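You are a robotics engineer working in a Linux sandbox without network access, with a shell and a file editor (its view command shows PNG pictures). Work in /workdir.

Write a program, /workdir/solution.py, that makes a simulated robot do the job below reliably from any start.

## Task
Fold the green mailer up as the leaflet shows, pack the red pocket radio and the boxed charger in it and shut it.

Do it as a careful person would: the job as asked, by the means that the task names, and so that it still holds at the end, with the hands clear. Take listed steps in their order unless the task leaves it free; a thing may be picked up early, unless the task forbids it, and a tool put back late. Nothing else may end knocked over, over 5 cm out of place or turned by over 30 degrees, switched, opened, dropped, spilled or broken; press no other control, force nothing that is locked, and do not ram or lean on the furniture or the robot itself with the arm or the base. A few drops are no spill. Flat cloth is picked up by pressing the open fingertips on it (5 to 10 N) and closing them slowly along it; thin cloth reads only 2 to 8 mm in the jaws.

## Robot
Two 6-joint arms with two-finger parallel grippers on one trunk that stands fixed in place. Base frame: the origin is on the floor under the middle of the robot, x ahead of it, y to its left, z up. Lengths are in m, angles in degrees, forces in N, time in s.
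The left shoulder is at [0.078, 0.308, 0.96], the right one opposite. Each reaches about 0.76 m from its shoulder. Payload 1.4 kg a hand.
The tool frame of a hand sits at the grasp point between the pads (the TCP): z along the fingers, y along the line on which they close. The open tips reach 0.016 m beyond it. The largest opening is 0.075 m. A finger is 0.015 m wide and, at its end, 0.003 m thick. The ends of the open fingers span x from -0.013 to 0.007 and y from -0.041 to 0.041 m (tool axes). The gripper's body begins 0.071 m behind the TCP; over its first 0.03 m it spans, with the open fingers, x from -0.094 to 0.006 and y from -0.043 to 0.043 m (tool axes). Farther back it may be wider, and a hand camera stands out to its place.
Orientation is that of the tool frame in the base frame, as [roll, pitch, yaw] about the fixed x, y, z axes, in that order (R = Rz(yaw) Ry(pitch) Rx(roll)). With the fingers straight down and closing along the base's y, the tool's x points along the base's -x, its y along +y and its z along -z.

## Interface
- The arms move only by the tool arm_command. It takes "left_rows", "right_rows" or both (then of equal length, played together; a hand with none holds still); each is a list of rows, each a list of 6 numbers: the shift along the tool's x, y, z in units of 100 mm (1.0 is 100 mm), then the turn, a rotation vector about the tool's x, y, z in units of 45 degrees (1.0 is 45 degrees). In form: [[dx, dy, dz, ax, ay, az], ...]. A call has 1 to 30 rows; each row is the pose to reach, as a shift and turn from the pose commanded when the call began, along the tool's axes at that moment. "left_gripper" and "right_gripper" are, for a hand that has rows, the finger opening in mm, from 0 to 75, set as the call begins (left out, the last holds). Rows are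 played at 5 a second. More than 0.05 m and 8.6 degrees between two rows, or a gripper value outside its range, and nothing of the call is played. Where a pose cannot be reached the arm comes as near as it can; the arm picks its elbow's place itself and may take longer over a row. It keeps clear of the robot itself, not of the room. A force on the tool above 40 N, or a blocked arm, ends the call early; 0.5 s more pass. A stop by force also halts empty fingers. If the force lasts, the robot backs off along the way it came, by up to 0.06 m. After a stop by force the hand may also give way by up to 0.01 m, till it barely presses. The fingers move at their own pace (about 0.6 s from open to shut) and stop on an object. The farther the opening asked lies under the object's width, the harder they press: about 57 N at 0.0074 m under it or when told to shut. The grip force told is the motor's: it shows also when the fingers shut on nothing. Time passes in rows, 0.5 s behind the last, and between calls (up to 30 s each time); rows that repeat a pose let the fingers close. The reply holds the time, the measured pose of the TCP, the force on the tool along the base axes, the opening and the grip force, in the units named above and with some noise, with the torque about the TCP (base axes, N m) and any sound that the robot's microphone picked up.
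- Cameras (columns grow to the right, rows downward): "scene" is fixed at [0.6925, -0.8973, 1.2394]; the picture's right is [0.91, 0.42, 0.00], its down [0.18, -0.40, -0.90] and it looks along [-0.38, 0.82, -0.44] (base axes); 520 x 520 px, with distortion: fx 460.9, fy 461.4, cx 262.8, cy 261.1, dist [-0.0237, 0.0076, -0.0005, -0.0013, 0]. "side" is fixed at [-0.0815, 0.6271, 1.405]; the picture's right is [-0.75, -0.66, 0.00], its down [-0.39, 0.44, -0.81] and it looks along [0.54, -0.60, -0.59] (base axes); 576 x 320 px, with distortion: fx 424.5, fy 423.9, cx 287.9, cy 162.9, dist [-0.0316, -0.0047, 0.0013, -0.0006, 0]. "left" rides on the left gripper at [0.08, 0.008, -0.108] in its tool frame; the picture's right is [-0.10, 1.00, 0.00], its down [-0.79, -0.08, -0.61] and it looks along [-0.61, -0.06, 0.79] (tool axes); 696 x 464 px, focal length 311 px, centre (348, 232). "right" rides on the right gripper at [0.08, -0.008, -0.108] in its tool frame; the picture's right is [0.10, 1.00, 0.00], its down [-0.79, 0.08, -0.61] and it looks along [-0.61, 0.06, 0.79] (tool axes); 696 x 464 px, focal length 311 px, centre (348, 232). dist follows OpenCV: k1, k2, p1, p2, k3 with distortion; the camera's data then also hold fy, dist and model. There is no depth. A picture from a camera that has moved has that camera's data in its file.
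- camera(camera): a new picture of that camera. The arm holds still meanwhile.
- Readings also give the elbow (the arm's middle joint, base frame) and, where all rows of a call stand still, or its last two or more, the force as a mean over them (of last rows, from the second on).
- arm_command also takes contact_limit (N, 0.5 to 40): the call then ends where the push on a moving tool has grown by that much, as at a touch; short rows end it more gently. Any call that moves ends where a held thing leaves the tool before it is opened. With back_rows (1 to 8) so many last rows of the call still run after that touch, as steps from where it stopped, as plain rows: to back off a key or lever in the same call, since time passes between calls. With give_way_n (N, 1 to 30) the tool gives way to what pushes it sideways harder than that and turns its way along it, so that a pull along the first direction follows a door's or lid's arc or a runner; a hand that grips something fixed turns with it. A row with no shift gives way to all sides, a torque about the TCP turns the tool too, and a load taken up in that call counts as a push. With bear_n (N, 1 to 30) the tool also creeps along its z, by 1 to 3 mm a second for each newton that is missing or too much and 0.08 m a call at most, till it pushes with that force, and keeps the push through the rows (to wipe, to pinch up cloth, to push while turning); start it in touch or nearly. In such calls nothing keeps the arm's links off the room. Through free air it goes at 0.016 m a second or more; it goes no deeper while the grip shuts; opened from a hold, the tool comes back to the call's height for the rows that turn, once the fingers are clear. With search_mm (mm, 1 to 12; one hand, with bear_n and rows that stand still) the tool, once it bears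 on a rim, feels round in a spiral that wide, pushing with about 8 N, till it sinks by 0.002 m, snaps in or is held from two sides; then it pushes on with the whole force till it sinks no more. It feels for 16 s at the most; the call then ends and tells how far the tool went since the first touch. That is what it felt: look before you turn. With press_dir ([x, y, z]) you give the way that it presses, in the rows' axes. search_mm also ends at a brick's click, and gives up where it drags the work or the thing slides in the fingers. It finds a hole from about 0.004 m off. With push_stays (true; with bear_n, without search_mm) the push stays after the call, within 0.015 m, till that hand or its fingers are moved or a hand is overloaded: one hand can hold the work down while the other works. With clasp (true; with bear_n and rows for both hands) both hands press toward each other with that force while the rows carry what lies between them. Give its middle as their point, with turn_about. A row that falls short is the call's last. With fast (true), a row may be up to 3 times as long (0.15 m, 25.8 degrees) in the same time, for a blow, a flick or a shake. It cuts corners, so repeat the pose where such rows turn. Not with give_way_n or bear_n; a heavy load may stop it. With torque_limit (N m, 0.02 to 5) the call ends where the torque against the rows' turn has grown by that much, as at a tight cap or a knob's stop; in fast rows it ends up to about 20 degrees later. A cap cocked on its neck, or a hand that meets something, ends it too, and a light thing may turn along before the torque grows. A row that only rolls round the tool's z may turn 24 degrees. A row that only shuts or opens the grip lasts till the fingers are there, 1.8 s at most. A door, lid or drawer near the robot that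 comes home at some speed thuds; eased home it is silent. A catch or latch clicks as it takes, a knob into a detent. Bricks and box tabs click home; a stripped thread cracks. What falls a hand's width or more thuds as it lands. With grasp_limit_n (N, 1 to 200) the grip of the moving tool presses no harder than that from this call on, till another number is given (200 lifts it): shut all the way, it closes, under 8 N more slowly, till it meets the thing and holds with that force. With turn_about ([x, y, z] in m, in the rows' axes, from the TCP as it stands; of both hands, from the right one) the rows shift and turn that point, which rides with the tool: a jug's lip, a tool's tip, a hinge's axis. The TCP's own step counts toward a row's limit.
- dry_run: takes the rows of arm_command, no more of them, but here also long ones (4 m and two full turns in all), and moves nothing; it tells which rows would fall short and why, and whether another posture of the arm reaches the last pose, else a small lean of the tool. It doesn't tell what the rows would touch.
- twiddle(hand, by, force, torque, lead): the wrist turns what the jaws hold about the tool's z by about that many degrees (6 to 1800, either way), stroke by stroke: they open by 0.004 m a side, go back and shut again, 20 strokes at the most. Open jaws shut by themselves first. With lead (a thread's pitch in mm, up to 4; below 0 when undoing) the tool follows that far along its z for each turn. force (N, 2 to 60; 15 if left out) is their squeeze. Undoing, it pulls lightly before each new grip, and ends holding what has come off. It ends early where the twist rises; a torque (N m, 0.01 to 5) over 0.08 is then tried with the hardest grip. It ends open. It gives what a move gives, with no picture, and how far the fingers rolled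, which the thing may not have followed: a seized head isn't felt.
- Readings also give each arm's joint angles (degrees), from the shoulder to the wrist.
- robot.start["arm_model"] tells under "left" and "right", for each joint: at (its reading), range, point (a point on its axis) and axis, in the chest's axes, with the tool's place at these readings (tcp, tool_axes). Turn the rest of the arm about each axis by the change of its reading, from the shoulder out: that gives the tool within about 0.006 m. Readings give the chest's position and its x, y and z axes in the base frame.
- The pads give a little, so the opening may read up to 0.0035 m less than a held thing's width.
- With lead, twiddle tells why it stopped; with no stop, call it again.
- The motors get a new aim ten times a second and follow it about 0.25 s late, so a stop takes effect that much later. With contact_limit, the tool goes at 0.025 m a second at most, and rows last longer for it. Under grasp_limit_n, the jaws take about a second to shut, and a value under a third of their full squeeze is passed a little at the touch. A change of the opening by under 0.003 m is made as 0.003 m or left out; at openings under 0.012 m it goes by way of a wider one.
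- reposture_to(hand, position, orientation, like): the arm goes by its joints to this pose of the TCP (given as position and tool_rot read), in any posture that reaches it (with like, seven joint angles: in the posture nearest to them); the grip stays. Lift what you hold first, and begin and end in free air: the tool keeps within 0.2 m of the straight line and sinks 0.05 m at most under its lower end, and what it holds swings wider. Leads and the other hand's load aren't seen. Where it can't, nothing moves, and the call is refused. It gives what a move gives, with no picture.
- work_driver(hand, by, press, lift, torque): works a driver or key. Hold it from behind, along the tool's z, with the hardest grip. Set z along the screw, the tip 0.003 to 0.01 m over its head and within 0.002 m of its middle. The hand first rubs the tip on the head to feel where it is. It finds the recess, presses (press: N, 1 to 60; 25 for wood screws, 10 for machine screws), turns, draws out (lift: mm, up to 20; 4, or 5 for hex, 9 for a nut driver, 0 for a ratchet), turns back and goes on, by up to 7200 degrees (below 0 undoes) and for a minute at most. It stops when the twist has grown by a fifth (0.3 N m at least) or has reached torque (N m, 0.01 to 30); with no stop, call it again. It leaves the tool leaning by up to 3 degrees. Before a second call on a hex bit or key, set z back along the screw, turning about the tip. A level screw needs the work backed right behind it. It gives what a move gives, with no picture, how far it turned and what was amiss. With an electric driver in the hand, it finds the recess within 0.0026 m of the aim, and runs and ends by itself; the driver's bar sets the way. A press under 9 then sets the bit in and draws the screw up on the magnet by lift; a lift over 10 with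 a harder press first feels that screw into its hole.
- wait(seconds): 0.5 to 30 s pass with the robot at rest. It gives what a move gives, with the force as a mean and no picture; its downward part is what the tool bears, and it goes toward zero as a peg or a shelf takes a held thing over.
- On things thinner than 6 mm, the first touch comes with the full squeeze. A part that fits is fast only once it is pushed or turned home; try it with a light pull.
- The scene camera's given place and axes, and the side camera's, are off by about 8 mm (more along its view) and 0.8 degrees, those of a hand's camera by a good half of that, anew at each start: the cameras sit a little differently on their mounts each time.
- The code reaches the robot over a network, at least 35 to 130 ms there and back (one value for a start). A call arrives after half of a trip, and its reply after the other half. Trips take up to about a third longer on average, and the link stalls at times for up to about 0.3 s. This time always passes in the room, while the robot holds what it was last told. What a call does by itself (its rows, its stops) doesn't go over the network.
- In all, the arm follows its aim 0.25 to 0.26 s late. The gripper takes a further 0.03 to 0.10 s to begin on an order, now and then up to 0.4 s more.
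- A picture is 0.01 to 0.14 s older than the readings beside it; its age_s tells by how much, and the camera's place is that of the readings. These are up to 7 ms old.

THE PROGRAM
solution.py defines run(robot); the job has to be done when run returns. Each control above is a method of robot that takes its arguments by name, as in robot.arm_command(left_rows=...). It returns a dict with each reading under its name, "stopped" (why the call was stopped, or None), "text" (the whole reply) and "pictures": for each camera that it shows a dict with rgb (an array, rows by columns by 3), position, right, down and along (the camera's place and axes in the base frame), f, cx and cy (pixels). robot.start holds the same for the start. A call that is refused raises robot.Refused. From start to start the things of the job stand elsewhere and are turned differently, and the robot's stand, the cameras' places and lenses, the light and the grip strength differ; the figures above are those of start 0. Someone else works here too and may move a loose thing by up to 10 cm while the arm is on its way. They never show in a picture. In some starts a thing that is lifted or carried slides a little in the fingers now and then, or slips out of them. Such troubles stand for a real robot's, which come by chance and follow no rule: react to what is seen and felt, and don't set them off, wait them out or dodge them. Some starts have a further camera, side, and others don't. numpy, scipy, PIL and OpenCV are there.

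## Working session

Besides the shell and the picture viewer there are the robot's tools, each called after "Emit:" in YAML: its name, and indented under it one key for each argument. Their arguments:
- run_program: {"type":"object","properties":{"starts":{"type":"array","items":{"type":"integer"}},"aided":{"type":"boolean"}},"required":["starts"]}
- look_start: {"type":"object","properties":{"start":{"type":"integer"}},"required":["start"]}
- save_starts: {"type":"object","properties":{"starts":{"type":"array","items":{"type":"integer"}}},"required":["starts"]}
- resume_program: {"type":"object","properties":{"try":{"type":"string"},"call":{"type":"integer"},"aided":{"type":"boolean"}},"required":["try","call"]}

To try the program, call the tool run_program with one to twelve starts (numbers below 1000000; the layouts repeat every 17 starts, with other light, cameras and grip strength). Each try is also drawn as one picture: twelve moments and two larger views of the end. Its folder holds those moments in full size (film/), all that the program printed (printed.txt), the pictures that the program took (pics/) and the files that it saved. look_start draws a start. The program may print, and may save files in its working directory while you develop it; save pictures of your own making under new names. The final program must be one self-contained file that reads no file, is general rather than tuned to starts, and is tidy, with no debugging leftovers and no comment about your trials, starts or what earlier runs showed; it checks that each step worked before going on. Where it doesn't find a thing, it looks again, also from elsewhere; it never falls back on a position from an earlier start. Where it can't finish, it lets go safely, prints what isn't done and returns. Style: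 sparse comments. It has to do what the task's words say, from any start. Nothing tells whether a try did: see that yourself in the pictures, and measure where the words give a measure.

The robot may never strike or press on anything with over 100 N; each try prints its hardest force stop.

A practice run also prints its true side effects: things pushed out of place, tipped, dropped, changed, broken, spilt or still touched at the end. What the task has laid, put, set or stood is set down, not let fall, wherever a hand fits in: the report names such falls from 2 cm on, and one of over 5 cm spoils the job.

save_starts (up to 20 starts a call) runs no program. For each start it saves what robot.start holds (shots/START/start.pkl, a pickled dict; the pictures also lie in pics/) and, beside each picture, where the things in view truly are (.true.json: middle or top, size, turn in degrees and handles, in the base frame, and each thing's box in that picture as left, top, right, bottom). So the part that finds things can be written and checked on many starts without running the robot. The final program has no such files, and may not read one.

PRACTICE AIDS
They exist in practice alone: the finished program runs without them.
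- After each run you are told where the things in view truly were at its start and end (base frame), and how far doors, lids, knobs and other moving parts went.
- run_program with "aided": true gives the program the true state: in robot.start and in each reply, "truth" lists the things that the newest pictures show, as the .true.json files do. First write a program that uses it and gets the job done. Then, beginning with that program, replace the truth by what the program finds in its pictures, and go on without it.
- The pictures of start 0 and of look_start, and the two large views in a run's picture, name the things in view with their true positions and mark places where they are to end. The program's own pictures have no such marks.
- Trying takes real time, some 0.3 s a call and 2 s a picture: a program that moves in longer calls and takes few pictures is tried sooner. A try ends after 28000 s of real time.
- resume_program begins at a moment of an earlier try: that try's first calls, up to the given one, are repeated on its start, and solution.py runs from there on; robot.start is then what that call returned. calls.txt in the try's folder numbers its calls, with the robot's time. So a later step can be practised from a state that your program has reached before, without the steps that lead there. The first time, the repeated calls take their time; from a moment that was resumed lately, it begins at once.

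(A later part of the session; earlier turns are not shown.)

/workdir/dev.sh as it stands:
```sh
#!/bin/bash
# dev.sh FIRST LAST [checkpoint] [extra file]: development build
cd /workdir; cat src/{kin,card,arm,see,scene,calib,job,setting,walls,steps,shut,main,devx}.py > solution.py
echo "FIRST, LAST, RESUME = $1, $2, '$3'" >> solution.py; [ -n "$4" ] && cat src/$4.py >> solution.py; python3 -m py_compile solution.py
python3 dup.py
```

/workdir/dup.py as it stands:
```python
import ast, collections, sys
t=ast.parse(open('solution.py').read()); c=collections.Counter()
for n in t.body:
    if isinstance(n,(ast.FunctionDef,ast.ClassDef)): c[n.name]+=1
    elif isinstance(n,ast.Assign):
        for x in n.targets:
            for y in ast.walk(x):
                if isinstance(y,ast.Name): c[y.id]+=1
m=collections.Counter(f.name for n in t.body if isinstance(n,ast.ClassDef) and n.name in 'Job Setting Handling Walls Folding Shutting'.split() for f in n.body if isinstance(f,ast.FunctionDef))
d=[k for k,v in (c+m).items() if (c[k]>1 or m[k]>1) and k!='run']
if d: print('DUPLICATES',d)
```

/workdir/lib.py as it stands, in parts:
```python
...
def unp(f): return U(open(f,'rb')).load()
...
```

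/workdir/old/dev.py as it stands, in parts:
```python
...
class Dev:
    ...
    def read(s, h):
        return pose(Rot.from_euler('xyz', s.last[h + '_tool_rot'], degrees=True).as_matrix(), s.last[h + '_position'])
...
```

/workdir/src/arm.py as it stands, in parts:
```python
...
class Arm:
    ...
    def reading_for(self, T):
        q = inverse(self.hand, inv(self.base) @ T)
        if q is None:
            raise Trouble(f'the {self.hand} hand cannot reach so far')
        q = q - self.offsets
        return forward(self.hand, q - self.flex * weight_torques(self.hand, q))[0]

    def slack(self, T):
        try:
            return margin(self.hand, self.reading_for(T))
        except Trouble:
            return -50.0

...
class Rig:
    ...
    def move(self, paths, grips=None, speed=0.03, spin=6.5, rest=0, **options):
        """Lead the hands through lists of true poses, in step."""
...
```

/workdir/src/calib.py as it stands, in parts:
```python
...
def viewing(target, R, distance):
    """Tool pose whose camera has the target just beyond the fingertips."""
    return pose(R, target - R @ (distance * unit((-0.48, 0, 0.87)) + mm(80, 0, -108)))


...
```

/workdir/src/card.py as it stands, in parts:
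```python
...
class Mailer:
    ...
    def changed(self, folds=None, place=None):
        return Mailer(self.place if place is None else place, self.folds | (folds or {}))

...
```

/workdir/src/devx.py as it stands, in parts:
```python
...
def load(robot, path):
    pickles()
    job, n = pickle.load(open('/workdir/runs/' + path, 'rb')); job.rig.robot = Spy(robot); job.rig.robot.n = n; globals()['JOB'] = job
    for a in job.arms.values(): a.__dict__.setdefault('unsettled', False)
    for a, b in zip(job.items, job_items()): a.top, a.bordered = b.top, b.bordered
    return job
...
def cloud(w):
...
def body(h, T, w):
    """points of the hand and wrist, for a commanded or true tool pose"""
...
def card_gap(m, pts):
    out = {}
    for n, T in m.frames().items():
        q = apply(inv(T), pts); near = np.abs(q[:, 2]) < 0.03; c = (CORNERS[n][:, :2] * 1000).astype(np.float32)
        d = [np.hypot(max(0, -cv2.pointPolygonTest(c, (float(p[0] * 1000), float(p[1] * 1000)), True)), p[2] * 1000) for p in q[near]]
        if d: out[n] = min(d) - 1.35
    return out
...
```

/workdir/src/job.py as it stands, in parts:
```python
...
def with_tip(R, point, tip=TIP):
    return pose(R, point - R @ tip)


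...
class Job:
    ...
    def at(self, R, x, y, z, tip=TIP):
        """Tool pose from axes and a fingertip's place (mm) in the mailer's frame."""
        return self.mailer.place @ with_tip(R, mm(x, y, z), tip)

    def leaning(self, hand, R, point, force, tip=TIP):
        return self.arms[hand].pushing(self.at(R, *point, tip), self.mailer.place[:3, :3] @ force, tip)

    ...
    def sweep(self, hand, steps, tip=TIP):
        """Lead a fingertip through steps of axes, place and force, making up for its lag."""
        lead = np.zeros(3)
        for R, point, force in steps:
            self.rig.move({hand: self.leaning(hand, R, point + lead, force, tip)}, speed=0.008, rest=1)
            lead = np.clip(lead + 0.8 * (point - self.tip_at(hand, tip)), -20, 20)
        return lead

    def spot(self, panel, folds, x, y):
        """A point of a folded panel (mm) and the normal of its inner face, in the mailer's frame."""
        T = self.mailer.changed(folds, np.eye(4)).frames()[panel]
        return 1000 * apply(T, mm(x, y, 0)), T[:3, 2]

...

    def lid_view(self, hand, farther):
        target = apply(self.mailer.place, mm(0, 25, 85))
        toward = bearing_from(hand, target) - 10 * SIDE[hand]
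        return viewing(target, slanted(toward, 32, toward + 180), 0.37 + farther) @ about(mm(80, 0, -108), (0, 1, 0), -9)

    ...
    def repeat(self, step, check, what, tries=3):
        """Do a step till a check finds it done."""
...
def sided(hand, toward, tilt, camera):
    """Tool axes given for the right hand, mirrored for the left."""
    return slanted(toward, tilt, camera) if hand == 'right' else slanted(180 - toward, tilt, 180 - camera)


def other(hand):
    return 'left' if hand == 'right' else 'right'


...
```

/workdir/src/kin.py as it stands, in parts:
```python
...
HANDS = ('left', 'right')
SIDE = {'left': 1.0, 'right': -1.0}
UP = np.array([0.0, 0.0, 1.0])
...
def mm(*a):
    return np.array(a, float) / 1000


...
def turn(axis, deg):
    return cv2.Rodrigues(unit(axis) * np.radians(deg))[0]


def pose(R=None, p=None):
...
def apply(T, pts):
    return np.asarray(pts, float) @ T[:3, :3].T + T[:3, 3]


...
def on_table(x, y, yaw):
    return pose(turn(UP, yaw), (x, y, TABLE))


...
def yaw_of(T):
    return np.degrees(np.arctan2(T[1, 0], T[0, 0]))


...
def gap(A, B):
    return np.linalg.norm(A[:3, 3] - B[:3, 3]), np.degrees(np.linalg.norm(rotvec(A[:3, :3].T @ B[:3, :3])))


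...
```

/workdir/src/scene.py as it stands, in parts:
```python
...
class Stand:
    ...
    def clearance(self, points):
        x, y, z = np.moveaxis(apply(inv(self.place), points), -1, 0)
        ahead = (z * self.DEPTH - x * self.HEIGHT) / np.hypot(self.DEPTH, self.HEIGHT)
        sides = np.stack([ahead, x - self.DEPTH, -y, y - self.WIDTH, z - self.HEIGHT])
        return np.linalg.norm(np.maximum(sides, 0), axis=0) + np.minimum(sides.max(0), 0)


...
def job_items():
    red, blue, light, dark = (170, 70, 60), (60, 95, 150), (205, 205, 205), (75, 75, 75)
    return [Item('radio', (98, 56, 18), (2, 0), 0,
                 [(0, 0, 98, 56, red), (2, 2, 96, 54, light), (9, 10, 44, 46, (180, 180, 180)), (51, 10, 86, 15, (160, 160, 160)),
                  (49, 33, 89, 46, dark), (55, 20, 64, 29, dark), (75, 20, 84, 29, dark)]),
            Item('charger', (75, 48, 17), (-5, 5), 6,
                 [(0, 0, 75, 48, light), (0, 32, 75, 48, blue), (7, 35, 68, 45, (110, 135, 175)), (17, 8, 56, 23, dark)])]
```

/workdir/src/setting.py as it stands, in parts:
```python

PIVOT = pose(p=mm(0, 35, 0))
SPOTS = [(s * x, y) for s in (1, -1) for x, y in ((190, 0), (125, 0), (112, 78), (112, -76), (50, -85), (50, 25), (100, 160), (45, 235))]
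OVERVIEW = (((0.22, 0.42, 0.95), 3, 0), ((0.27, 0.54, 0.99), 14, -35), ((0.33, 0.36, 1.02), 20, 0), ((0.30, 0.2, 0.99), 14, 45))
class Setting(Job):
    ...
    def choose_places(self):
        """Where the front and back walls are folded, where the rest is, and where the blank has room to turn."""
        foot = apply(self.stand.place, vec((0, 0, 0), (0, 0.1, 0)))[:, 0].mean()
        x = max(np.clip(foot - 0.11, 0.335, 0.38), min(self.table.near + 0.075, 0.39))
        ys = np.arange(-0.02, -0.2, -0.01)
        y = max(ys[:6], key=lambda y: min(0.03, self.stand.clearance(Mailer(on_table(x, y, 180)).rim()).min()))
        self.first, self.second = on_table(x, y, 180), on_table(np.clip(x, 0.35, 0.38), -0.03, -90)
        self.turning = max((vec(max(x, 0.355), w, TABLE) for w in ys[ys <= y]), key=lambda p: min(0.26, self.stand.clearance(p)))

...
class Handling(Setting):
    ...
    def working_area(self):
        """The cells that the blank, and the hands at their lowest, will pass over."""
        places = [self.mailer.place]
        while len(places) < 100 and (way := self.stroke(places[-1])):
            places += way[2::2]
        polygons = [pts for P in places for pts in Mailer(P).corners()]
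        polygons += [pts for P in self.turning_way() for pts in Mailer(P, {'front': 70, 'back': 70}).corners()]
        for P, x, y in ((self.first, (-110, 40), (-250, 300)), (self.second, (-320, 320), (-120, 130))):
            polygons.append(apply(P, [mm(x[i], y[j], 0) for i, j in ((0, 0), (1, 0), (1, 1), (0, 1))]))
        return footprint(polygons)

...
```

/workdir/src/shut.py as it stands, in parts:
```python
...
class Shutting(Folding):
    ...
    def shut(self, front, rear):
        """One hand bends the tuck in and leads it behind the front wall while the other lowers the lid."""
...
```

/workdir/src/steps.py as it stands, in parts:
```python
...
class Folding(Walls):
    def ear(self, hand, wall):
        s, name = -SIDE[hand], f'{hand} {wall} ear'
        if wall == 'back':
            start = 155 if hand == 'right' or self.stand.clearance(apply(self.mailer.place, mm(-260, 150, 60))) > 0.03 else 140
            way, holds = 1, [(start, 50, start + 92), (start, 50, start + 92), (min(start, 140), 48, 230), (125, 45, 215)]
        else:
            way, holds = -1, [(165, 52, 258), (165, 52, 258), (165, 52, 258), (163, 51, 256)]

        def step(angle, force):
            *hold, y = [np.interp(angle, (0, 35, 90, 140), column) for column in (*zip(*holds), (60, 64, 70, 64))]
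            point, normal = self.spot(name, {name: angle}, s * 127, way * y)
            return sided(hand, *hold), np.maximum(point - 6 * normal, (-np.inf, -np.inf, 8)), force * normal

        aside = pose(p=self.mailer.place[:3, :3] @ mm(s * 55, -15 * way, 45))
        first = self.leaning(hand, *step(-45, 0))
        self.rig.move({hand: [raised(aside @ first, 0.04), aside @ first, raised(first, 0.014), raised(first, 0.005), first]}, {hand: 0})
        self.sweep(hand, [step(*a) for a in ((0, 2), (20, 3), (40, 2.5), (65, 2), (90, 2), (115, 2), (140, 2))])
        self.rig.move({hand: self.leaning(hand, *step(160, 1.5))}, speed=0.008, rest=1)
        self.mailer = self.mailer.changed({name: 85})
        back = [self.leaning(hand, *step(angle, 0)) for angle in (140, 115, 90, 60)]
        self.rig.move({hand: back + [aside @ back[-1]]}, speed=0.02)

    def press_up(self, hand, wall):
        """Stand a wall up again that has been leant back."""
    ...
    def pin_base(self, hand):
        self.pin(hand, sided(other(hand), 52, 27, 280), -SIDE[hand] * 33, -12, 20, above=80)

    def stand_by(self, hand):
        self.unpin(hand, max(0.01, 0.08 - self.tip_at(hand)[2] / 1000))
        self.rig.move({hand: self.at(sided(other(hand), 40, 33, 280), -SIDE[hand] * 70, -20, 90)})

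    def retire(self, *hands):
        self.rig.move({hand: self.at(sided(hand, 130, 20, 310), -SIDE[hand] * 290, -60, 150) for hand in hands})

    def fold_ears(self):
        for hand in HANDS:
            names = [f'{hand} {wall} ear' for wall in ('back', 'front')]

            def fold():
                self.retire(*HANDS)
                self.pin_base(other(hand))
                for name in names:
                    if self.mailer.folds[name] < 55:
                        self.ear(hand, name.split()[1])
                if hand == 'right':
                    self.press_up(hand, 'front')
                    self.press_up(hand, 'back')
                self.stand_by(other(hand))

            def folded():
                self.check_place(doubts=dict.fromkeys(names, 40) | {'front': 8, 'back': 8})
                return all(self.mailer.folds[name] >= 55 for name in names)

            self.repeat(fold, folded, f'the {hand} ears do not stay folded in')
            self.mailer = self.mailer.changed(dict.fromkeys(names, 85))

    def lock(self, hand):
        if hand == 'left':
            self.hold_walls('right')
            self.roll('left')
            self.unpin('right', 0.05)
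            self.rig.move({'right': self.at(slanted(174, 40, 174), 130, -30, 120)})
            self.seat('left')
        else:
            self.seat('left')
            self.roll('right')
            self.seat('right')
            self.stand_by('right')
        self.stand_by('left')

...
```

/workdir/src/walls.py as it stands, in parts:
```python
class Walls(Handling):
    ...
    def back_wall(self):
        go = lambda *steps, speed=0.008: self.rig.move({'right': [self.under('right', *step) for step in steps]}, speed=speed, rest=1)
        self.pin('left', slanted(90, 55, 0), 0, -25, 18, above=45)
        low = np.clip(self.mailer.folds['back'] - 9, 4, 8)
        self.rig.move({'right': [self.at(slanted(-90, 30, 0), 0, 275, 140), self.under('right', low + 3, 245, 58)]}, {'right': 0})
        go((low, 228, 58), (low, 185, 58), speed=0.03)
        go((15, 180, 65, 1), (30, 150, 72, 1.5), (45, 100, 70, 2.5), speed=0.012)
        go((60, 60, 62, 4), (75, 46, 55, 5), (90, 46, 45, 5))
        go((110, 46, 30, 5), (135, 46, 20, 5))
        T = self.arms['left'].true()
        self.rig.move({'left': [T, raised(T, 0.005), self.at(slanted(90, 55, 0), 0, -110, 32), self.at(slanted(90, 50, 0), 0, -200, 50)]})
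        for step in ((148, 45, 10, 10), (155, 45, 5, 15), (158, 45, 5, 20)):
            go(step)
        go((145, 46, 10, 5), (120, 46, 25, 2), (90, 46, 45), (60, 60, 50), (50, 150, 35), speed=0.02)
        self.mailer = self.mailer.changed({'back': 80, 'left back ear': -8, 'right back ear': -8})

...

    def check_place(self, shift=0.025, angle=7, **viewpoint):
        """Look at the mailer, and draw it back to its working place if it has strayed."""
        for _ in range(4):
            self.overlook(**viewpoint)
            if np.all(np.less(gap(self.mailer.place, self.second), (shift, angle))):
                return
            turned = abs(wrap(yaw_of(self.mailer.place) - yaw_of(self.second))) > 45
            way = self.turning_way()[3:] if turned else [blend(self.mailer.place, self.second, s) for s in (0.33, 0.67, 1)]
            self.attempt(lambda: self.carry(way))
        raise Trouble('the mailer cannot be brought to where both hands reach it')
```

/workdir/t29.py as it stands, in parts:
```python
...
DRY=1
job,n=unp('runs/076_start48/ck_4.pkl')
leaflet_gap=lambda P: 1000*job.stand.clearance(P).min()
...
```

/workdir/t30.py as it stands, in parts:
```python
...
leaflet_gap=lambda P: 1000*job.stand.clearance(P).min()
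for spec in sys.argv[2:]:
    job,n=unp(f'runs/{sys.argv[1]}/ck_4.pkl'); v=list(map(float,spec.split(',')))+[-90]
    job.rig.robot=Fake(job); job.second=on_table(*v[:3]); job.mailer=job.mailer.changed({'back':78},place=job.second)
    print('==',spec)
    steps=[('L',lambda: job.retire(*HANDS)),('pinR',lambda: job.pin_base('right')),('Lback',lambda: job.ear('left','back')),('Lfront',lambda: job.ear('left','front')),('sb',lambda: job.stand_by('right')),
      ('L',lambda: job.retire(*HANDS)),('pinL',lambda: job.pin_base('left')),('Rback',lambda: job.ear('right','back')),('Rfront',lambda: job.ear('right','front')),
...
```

```bash
cd /workdir && python3 - <<'E'
p='src/steps.py'; s=open(p).read()
a=s.index("        if wall == 'back':\n            start"); b=s.index("        def step(angle, force):")
s=s[:a]+"""        if wall == 'back':
            start = 166 if hand == 'right' else 150
            way, holds = 1, [(start, 50, start + 92), (150, 50, 242), (140, 48, 230), (125, 45, 215)]
        else:
            way, holds = -1, [(176, 52, 267), (169, 52, 261), (165, 52, 258), (163, 51, 256)]

"""+s[b:]
a=s.index("        aside = pose(p=self.mailer.place[:3, :3] @ mm(s * 55, -15 * way, 45))"); b=s.index("        self.sweep(hand, [step(*a) for a in ((0, 2), (20, 3), (40, 2.5)")
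s=s[:a]+"""        R, behind = step(0, 0)[0], 80 + 25 / np.tan(np.radians(max(45, self.mailer.folds[wall])))
        self.rig.move({hand: [self.at(R, s * x, way * y, z) for x, y, z in ((170, 55, 85), (157, behind, 35), (153, behind, 15))]}, {hand: 0})
        self.rig.move({hand: [self.at(R, s * x, way * behind, 9) for x in (150, 126)]}, speed=0.012)
"""+s[b:]
s=s.replace("""        self.rig.move({hand: back + [aside @ back[-1]]}, speed=0.02)

    def press_up""","""        self.rig.move({hand: back + [pose(p=self.mailer.place[:3, :3] @ mm(s * 55, -15 * way, 45)) @ back[-1]]}, speed=0.02)

    def press_up""")
s=s.replace("""                self.check_place(doubts=dict.fromkeys(names, 40) | {'front': 8, 'back': 8})
""","""                self.check_place(doubts=dict.fromkeys(names, 45) | {'front': 8, 'back': 8}, view=self.flank_view)
""")
s=s.replace("""            self.mailer = self.mailer.changed(dict.fromkeys(names, 85))

""","""            self.mailer = self.mailer.changed(dict.fromkeys(names, 85))
            if gap(self.home, BENCH)[0] > 0.01:
                self.home = BENCH
                self.check_place(0.015, 5)

""")
open(p,'w').write(s)
p='src/job.py'; s=open(p).read()
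s=s.replace("""    def lid_view(self""","""    def flank_view(self, hand, farther):
        R = self.mailer.place[:3, :3] @ sided(hand, 180, 12, 0)
        return viewing(apply(self.mailer.place, mm(-SIDE[hand] * 105, -8, 25)), R, 0.3 + farther)

    def lid_view(self""")
open(p,'w').write(s)
p='src/setting.py'; s=open(p).read()
s=s.replace("""        self.first, self.second = on_table(x, y, 180), on_table(np.clip(x, 0.35, 0.38), -0.03, -90)
""","""        self.first = on_table(x, y, 180)
        shifted = [pose(p=(0, -shift, 0)) @ BENCH for shift in (0, 0.03, 0.05, 0.07, 0.09)]
        self.second = max(shifted, key=lambda P: min(0.02, self.stand.clearance(apply(P, mm(-255, 128, 35)))))
""")
s=s.replace("(self.second, (-320, 320), (-120, 130))):","(self.second, (-320, 320), (-120, 130)), (BENCH, (-320, 320), (-120, 130))):")
s=s.replace("PIVOT = pose(p=mm(0, 35, 0))\n","PIVOT, BENCH = pose(p=mm(0, 35, 0)), on_table(0.38, -0.03, -90)\n")
open(p,'w').write(s)
E
sed -i 's/self\.second/self.home/g' src/{job,setting,walls,steps,shut}.py; sed -i 's/job\.second/job.home/g' t30.py; grep -n "TABLE =" src/*.py; grep -n "def on_table" -A3 src/*.py; grep -n "def viewing" -A8 src/*.py; sed -n 41,51p src/devx.py
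python3 - <<'E'
import pickle,glob
for f in sorted(glob.glob('/workdir/tmp/lay*.pkl')):
    try: print(f[-9:], pickle.load(open(f,'rb'))[1][:2,3].round(3))
    except Exception as e: print(f,e)
E
N=12 python3 t30.py 076_start48 .38,-.03 .38,-.08 .38,-.10
```

```text
src/kin.py:14:TABLE = 0.74
src/kin.py:61:def on_table(x, y, yaw):
src/kin.py-62-    return pose(turn(UP, yaw), (x, y, TABLE))
src/kin.py-63-
src/kin.py-64-
src/calib.py:11:def viewing(target, R, distance):
src/calib.py-12-    """Tool pose whose camera has the target just beyond the fingertips."""
src/calib.py-13-    return pose(R, target - R @ (distance * unit((-0.48, 0, 0.87)) + mm(80, 0, -108)))
src/calib.py-14-
src/calib.py-15-
src/calib.py-16-def aloft(T):
src/calib.py-17-    """Whether the hand is well above the near part of the table and clear of the robot's beam."""
src/calib.py-18-    x, _, z = apply(T, HAND_HULL).T
src/calib.py-19-    return z.min() > TABLE + 0.08 and np.all((x > 0.16) | (z > 0.98)) and np.all(x < 0.37 + 0.6 * (z - TABLE))
def save(job, name):
    spy = job.rig.robot; job.rig.robot = None; rep = job.rig.reply; job.rig.reply = {k: v for k, v in rep.items() if k != 'pictures'}
    pickle.dump((job, spy.n), open(f'ck_{name}.pkl', 'wb')); job.rig.robot = spy
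    log(job, f'ck {name} call {spy.n}')
def load(robot, path):
    pickles()
    job, n = pickle.load(open('/workdir/runs/' + path, 'rb')); job.rig.robot = Spy(robot); job.rig.robot.n = n; globals()['JOB'] = job
    for a in job.arms.values(): a.__dict__.setdefault('unsettled', False)
    for a, b in zip(job.items, job_items()): a.top, a.bordered = b.top, b.bordered
    return job
BALLS = np.array([(0, 0, 8, 8), (-8, 0, -20, 19), (-18, 0, -45, 27), (-55, 0, -58, 27), (-20, 0, -86, 43), (-68, 0, -86, 43), (-44, 0, -130, 36), (-44, 0, -170, 38), (-44, 0, -210, 38), (45, 0, -110, 22), (88, 0, -117, 29)]) / 1000
lay17.pkl [0.551 0.079]
lay21.pkl [0.612 0.218]
lay23.pkl [0.647 0.138]
lay24.pkl [0.439 0.089]
lay29.pkl [0.568 0.059]
lay31.pkl [0.425 0.248]
== .38,-.03
Lback lleaflet-36 | Lfront lleaflet28
== .38,-.08
Lback lleaflet-14
== .38,-.10
Lback lleaflet2 | upB rjoint3
```

```bash
cd /workdir && sed -i "s|    job.rig.robot=Fake(job); job.home|    if os.environ.get('LAY'): job.stand.place=pickle.load(open(f'tmp/lay{os.environ[\"LAY\"]}.pkl','rb'))[1]\n    job.rig.robot=Fake(job); job.home|" t30.py && sed -i "s|    steps=\[('L',lambda: job.retire(\*HANDS)),('pinR'|    job.mailer=job.mailer.changed({'back':78}); print([round(1000*float(job.stand.clearance(apply(job.home,mm(*p))))) for p in ((-255,128,35),(-155,100,9),(-131,125,130))])\n    steps=[('carry',lambda: job.carry([job.home])),('view',lambda: job.travel({h: job.flank_view(h,0) for h in HANDS})),('L',lambda: job.retire(*HANDS)),('pinR'|" t30.py && (N=5 LAY=24 python3 t30.py 076_start48 .38,-.03,-90 .38,-.03,-75 .38,-.03,-65 .37,-.05,-65 .37,-.05,-58 > tmp/a.txt &  N=5 LAY=31 python3 t30.py 076_start48 .38,-.03,-75 .38,-.03,-65 .37,-.05,-65 .37,-.05,-58  > tmp/b.txt; wait); cat tmp/a.txt tmp/b.txt; N=5 LAY=17 python3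 t30.py 076_start48 .38,-.03,-90; sed -n '/^class Stand/,/^def /p' src/scene.py
```

```text
== .38,-.03,-90
[-48, -30, 22]
Lback lleaflet-48
== .38,-.03,-75
[6, 2, 50]
Lback lbeam10 lleaflet7
== .38,-.03,-65
[45, 26, 72]
Lback lbeam-38 ljoint3
== .37,-.05,-65
[55, 36, 82]
L lbeam27 | Lback lbeam-41 ljoint1
== .37,-.05,-58
[83, 54, 99]
L lbeam2 | Lback lbeam-70 ljoint0
== .38,-.03,-75
[11, 96, 105]
Lback lbeam10 lleaflet13
== .38,-.03,-65
[51, 97, 109]
Lback lbeam-38 ljoint3
== .37,-.05,-65
[60, 119, 130]
L lbeam27 | Lback lbeam-41 ljoint1
== .37,-.05,-58
[89, 126, 138]
L lbeam2 | Lback lbeam-70 ljoint0
== .38,-.03,-90
[44, 59, 112]

class Stand:
    """The leaflet's stand, placed by the right end of its foot."""
    WIDTH, DEPTH, HEIGHT, BORDER = 0.42, 0.193, 0.265, 0.012

    def __init__(self, x, y, yaw):
        self.place = on_table(x, y, yaw)

    def sides(self, extra):
        """The slope and the two ends, grown by some extra."""
        end = vec((-extra, 0, 0), (self.DEPTH, 0, 0), (self.DEPTH, 0, self.HEIGHT + extra))
        right, left = (apply(self.place, end + (0, y, 0)) for y in (-extra, self.WIDTH + extra))
        return [right, left, np.array([right[0], right[2], left[2], left[0]])]

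    def clearance(self, points):
        x, y, z = np.moveaxis(apply(inv(self.place), points), -1, 0)
        ahead = (z * self.DEPTH - x * self.HEIGHT) / np.hypot(self.DEPTH, self.HEIGHT)
        sides = np.stack([ahead, x - self.DEPTH, -y, y - self.WIDTH, z - self.HEIGHT])
        return np.linalg.norm(np.maximum(sides, 0), axis=0) + np.minimum(sides.max(0), 0)


def find_stand(views, mailer):
```

```bash
cd /workdir && cat > t31.py <<'E'
exec(open('/workdir/t30.py').read().split('for spec in')[0])
job,n=unp('runs/076_start48/ck_4.pkl'); job.stand.place=pickle.load(open('tmp/lay24.pkl','rb'))[1]
print(yaw_of(job.stand.place))
job.mailer=job.mailer.changed({'back':76},place=on_table(.38,-.03,-72)); h='left'; s=-1; name='left back ear'
def info(T,ear):
    Q=body(h,job.arms[h].reading_for(T),0); m=(Q[:,2]>.83)&(Q[:,2]<.94); i=np.argmin(np.where(m,Q[:,0],9))
    P=body(h,T,0); g=card_gap(job.mailer.changed({name:ear}),P[20:]); g.pop(name,0)
    return f'beam {1000*(Q[i,0]-.13):.0f} pt{i}/{len(cloud(0))} leaf {leaflet_gap(P):.0f} j {job.arms[h].slack(T):.0f} card {min(g.items(),key=lambda k:k[1]) if g else None}'
for p in ((170,55,85),(157,86,35),(150,86,9),(126,86,9)): print(p,info(job.at(sided(h,150,50,242),-p[0],p[1],p[2]),0))
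for a,y,f,hs in ((35,64,2.5,[(150,50,242)]),(90,70,2,[(140,48,230),(150,48,240),(160,50,250)]),(140,64,2,[(125,45,215),(140,45,230),(150,48,240),(135,38,225)]),(160,64,1.5,[(125,45,215),(140,45,230),(135,38,225),(125,35,215)])):
    point,normal=job.spot(name,{name:a},-127,y)
    for hold in hs: print(a,hold,info(job.leaning(h,sided(h,*hold),point-6*normal,f*normal),a))
E
python3 t31.py
```

```text
7.0
(170, 55, 85) beam 72 pt454/455 leaf 91 j 22 card ('left wing', np.float64(53.4016579510383))
(157, 86, 35) beam 105 pt454/455 leaf 35 j 29 card ('left wing', np.float64(50.32833820597993))
(150, 86, 9) beam 117 pt451/455 leaf 18 j 31 card ('left inner', np.float64(26.137691868876775))
(126, 86, 9) beam 125 pt451/455 leaf 15 j 33 card ('left outer', np.float64(22.87941566007176))
35 (150, 50, 242) beam 64 pt454/455 leaf 64 j 23 card ('left outer', np.float64(24.17697456388808))
90 (140, 48, 230) beam 53 pt799/455 leaf 81 j 21 card ('left wing', np.float64(32.77838723312522))
90 (150, 48, 240) beam 66 pt454/455 leaf 76 j 24 card ('left wing', np.float64(22.92257104233258))
90 (160, 50, 250) beam 70 pt454/455 leaf 61 j 28 card ('left wing', np.float64(16.586424637844964))
140 (125, 45, 215) beam 58 pt799/455 leaf 71 j 14 card ('left front ear', np.float64(14.531071255141878))
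140 (140, 45, 230) beam 79 pt799/455 leaf 63 j 30 card ('left wing', np.float64(6.397449035338278))
140 (150, 48, 240) beam 87 pt454/455 leaf 57 j 31 card ('left wing', np.float64(1.702454681473017))
140 (135, 38, 225) beam 104 pt795/455 leaf 65 j 25 card ('left wing', np.float64(2.9346947063805984))
160 (125, 45, 215) beam 69 pt799/455 leaf 61 j 15 card ('back', np.float64(10.644586847672295))
160 (140, 45, 230) beam 90 pt799/455 leaf 53 j 31 card ('back', np.float64(2.0168541123283155))
160 (135, 38, 225) beam 115 pt795/455 leaf 56 j 25 card ('left wing', np.float64(-0.8010709467966937))
160 (125, 35, 215) beam 121 pt793/455 leaf 59 j 14 card ('left wing', np.float64(1.8964474472436166))
```

```bash
cd /workdir && python3 - <<'E'
p='src/steps.py'; s=open(p).read()
s=s.replace("""        self.rig.move({hand: [self.at(R, s * x, way * y, z) for x, y, z in ((170, 55, 85), (157, behind, 35), (153, behind, 15))]}, {hand: 0})
""","""        aside = self.at(R, s * 170, way * 55, 85)
        self.rig.move({hand: [aside, self.at(R, s * 157, way * behind, 35), self.at(R, s * 153, way * behind, 15)]}, {hand: 0})
""")
s=s.replace("""        back = [self.leaning(hand, *step(angle, 0)) for angle in (140, 115, 90, 60)]
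        self.rig.move({hand: back + [pose(p=self.mailer.place[:3, :3] @ mm(s * 55, -15 * way, 45)) @ back[-1]]}, speed=0.02)
""","""        self.rig.move({hand: [self.leaning(hand, *step(angle, 0)) for angle in (140, 115, 90, 60)] + [aside]}, speed=0.02)
""")
a=s.index("    def retire(self"); b=s.index("    def lock(self")
s=s[:a]+'''    def retire(self, *hands):
        self.rig.move({hand: BENCH @ with_tip(sided(hand, 130, 20, 310), mm(-SIDE[hand] * 290, -60, 150)) for hand in hands})

    def with_base_pinned(self, hand, step, *walls):
        self.retire(*HANDS)
        self.pin_base(other(hand))
        for wall in walls:
            step(hand, wall)
        self.stand_by(other(hand))

    def stand_at(self, least, doubt):
        self.check_place(doubts={'front': 8, 'back': 8} | dict.fromkeys(least, doubt), view=self.flank_view)
        return all(self.mailer.folds[name] >= angle for name, angle in least.items())

    def fold_ears(self):
        for hand, wall in product(HANDS, ('back', 'front')):
            name = f'{hand} {wall} ear'
            self.repeat(lambda: self.with_base_pinned(hand, self.ear, wall), lambda: self.stand_at({name: 55}, 45), f'the {name} does not stay folded in')
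            self.mailer = self.mailer.changed({name: 85})
            if gap(self.home, BENCH)[1] > 1:
                self.work_at(BENCH)
        self.repeat(lambda: self.with_base_pinned('right', self.press_up, 'front', 'back'), lambda: self.stand_at({'front': 68, 'back': 68}, 10),
                    'the front and back walls lean too far out')

'''+s[b:]
open(p,'w').write(s)
p='src/walls.py'; s=open(p).read()
s=s.replace("""    def check_place(self""","""    def work_at(self, place):
        self.home = place
        self.check_place(0.012, 4)

    def check_place(self""")
open(p,'w').write(s)
p='src/shut.py'; s=open(p).read()
s=s.replace("""        self.home = on_table(max(0.36, self.table.near + 0.045), -0.03, -90)
        self.check_place(0.012, 4)
""","""        self.work_at(on_table(max(0.36, self.table.near + 0.045), -0.03, -90))
""")
open(p,'w').write(s)
p='src/setting.py'; s=open(p).read()
a=s.index("        shifted = [pose"); b=s.index("        self.turning = max(")
s=s[:a]+"""        behind_ear = mm(-255, 128, 35), mm(-155, 100, 9)
        self.home = max((BENCH @ pose(turn(UP, angle)) for angle in (0, 10, 17, 23)), key=lambda P: min(0.024, *self.stand.clearance(apply(P, behind_ear))))
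"""+s[b:]
s=s.replace("(self.home, (-320, 320), (-120, 130)), (BENCH, (-320, 320), (-120, 130))):","(self.home, (-260, 230), (-120, 130)), (BENCH, (-320, 320), (-120, 130))):")
open(p,'w').write(s)
p='src/devx.py'; s=open(p).read()
s=s.replace("    for a, b in zip(job.items, job_items()): a.top","    if not hasattr(job, 'home'): job.choose_places()\n    for a, b in zip(job.items, job_items()): a.top")
open(p,'w').write(s)
E
grep -n "^def apply" -A3 src/kin.py; grep -n "^HANDS" src/kin.py; N=7 LAY=24 python3 t30.py 076_start48 .38,-.03,-67;  N=14 LAY=17 python3 t30.py 076_start48 .38,-.03,-90; grep "ck 4" runs/076_start48/log.txt; ./dev.sh 4 9 076_start34/ck_4.pkl
```

```text
47:def apply(T, pts):
48-    return np.asarray(pts, float) @ T[:3, :3].T + T[:3, 3]
49-
50-
11:HANDS = ('left', 'right')
== .38,-.03,-67
[37, 21, 67]
Lback lleaflet26 lbeam33 | Lfront lbeam-52 ljoint3
== .38,-.03,-90
[44, 59, 112]

#170 ck 4 call 170
```

Emit:
resume_program:
  try: "076_start34"
  call: 216
  aided: true

```text
start 34: the program ran to its end; ended at 1074 s after 360 calls; force stops 0; side effects: none; picture: runs/077_start34/film.png
truly, at the start (base frame, m): green mailer middle [0.472, -0.104, 0.741], turned -95.0 degrees; red pocket radio middle [0.548, -0.313, 0.749], turned 49.0 degrees; green mailer inside top [0.476, -0.105, 0.743], turned -95.0 degrees; boxed charger middle [0.362, 0.16, 0.748], turned -160.0 degrees; green mailer left front ear middle [0.403, 0.014, 0.741], turned to -0.0 degrees (shut 90.0, open 0.0); green mailer front wall middle [0.392, -0.098, 0.741], turned to 0.0 degrees (shut 90.0, open 0.0); green mailer left outer wall middle [0.482, 0.018, 0.741], turned to -0.0 degrees (shut 90.0, open 0.0); green mailer left wall top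 middle [0.485, 0.05, 0.741], turned to -0.0 degrees (shut 90.0, open 0.0); green mailer left inner wall middle [0.488, 0.081, 0.741], turned to -0.0 degrees (shut 90.0, open 0.0); green mailer right front ear middle [0.384, -0.21, 0.741], turned to -0.0 degrees (shut 90.0, open 0.0); green mailer left back ear middle [0.56, 0.001, 0.741], turned to 0.0 degrees (shut 90.0, open 0.0); green mailer back wall middle [0.553, -0.111, 0.741], turned to -0.0 degrees (shut 90.0, open 0.0); green mailer right inner wall middle [0.457, -0.29, 0.741], turned to -0.0 degrees (shut 90.0, open 0.0); green mailer right outer wall middle [0.462, -0.226, 0.741], turned to -0.0 degrees (shut 90.0, open 0.0); green mailer right wall top middle [0.459, -0.259, 0.741], turned to -0.0 degrees (shut 90.0, open 0.0); green mailer left lid wing middle [0.64, -0.015, 0.741], turned to 0.0 degrees (shut 90.0, open 0.0)
truly, at the end (base frame, m): green mailer middle [0.347, -0.038, 0.741], turned -92.0 degrees; red pocket radio middle [0.356, -0.025, 0.752], turned 87.0 degrees; green mailer inside top [0.351, -0.038, 0.743], turned -92.0 degrees; boxed charger middle [0.353, -0.048, 0.769], turned 87.0 degrees; green mailer right wall top middle [0.345, -0.128, 0.799], turned to 94.7 degrees (shut 90.0, open 0.0); green mailer right front ear middle [0.315, -0.127, 0.769], turned to 89.4 degrees (shut 90.0, open 0.0); green mailer right outer wall middle [0.345, -0.132, 0.771], turned to 89.6 degrees (shut 90.0, open 0.0); green mailer right inner wall middle [0.345, -0.125, 0.771], turned to 84.5 degrees (shut 90.0, open 0.0); green mailer right lid wing middle [0.346, -0.119, 0.776], turned to 93.4 degrees (shut 90.0, open 0.0); green mailer right back ear middle [0.373, -0.129, 0.769],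 turned to 89.5 degrees (shut 90.0, open 0.0); leaflet middle [0.622, 0.309, 0.873], turned -86.0 degrees; green mailer left wall top middle [0.35, 0.052, 0.799], turned to 94.7 degrees (shut 90.0, open 0.0); green mailer left front ear middle [0.32, 0.053, 0.769], turned to 89.4 degrees (shut 90.0, open 0.0); green mailer left outer wall middle [0.35, 0.055, 0.771], turned to 89.6 degrees (shut 90.0, open 0.0); green mailer left inner wall middle [0.35, 0.048, 0.771], turned to 84.6 degrees (shut 90.0, open 0.0); green mailer left lid wing middle [0.351, 0.044, 0.776], turned to 90.4 degrees (shut 90.0, open 0.0)
truly, parts that move: green mailer left front ear turns from 90 (shut) to 0 (open) degrees: -0 at the start, -21.6 to 170.7 on the way, 89.4 at the end; green mailer front wall turns from 90 (shut) to 0 (open) degrees: 0 at the start, 0 to 144.4 on the way, 89.3 at the end; green mailer left outer wall turns from 90 (shut) to 0 (open) degrees: -0 at the start, -0 to 90.4 on the way, 89.6 at the end; green mailer left wall top turns from 90 (shut) to 0 (open) degrees: -0 at the start, -0 to 96.2 on the way, 94.7 at the end; green mailer left inner wall turns from 90 (shut) to 0 (open) degrees: -0 at the start, -1.9 to 109.2 on the way, 84.6 at the end; green mailer right front ear turns from 90 (shut) to 0 (open) degrees: -0 at the start, -21.6 to 172 on the way, 89.4 at the end; green mailer left back ear turns from 90 (shut) to 0 (open) degrees: 0 at the start, -24.9 to 155.4 on the way, 89.5 at the end; green mailer back wall turns from 90 (shut) to 0 (open) degrees: -0 at the start, -0 to 148.2 on the way, 91.2 at the end
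#452 ASTRAY ['right'] [np.float64(1.4690395273088157)]
  #567 left hand out of reach, approached as far as the arm can: row 2 (row 2: the arm would meet the robot's body; short by 0.017 m and 3.0 degrees)
DONE 576 905
```

```bash
cd /workdir && grep -v "push\|ck " runs/077_start34/log.txt | sed 's/moved \[[^]]*\] [-0-9]* //; s/err \[[^]]*\]//' | cut -c1-130; grep -E "^#56[5-9] " runs/077_start34/trace.txt | sed 's/dq\[[^]]*\]//g'| cut -c1-150; ./dev.sh 0 9
```

```text
#216 --- the ears t0
#235 SEEN [386. -29.] -90 mis 0.065>0.027  f=78/-99 b=73/-99 lbe=83/80
#254 SEEN [388. -27.] -90 mis 0.047>0.029  f=73/-99 b=72/-99 lfe=87/88
#273 SEEN [391. -27.] -90 mis 0.044>0.033  f=72/-99 b=73/-99 rbe=85/78
#292 SEEN [392. -29.] -90 mis 0.036>0.029  f=72/-99 b=73/-99 rfe=88/89
#306 SEEN [392. -31.] -91 mis 0.135>0.010  f=80/-99 b=84/-99
#306 --- the left side wall t205
#317 lift r59 slip2
#342 SEEN [392. -31.] -91 mis 0.017>0.009  lo=36/33 lt=49/47 li=1/4
#362 heard: click
#363 opened 30 pinched 15 [89.7, 81.0, 99.4] tab X86.90 z1.65 w9.3 clicks 1 f90.4 b85.4 [-89.8 -12.6  11.2]
#375 SEEN [391. -31.] -90 mis 0.036>0.010  f=89/90 b=87/-99
#375 --- the right side wall t389
#386 lift r60 slip0
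#411 SEEN [391. -32.] -91 mis 0.010>0.011  ro=33/30 rt=48/52 ri=-0/0
#425 heard: click
#426 opened 30 pinched 15 [89.6, 81.3, 99.1] tab X86.89 z1.62 w8.7 clicks 2 f90.3 b85.4 [89.3 -9.8 13.9]
#438 SEEN [391. -31.] -91 mis 0.013>0.011  f=90/-99 b=84/-99
#438 --- packing t593
#441 SEEN [391. -31.] -91 mis 0.038>0.011  
#450 SEEN [357. -34.] -91 mis 0.037>0.012  
#452 ASTRAY ['right'] [np.float64(1.4690395273088157)]
#455 radio [ 480. -445.] 16 [0.69, 0.68] err (array([ 2., -1.]), -1, 0.749, 0)
#470 radio in box 0.33
#473 SEEN [355. -32.] -91 mis 0.101>0.101  
#475 radio in box 0.62
#478 charger [378. 369.] -168 [0.54, 0.54] err (array([1., 1.]), 0, 0.748, 0)
#493 charger in box 0.40
#496 SEEN [355. -32.] -91 mis 0.132>0.129  
#499 SEEN [357. -32.] -91 mis 0.102>0.098  l=9/-99 t=-4/-0
#522 SEEN [354. -32.] -90 mis 0.100>0.082  l=5/0 t=-2/0 lw=99/90
#547 SEEN [353. -33.] -89 mis 0.085>0.083  l=0/1 t=40/39 rw=99/94
#547 --- shutting the lid t838
#567 left hand out of reach, approached as far as the arm can: row 2 (row 2: the arm would meet the robot's body; short by 0.017 m
#571 pressed to 60.0
#575 SEEN [356. -35.] -91 mis 0.055>0.018  l=84/-99 t=90/-99
#565 shut<step<attempt l n2 tip[305, -31, 810]  F[-3, 0, 0] w0 | r n2 tip[370, -45, 813]  F[1, 1, 4] w0
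#566 shut<step<attempt l n2 tip[304, -31, 812]  F[-2, -1, -1] w0 | r n2 tip[369, -46, 810]  F[1, 2, 5] w0
#567 shut<step<attempt l n10 tip[306, -37, 818]  F[2, -1, 1] w0
#569 unpin<shut<step r n5 tip[369, -46, 850]  F[0, 0, -1] w0
```

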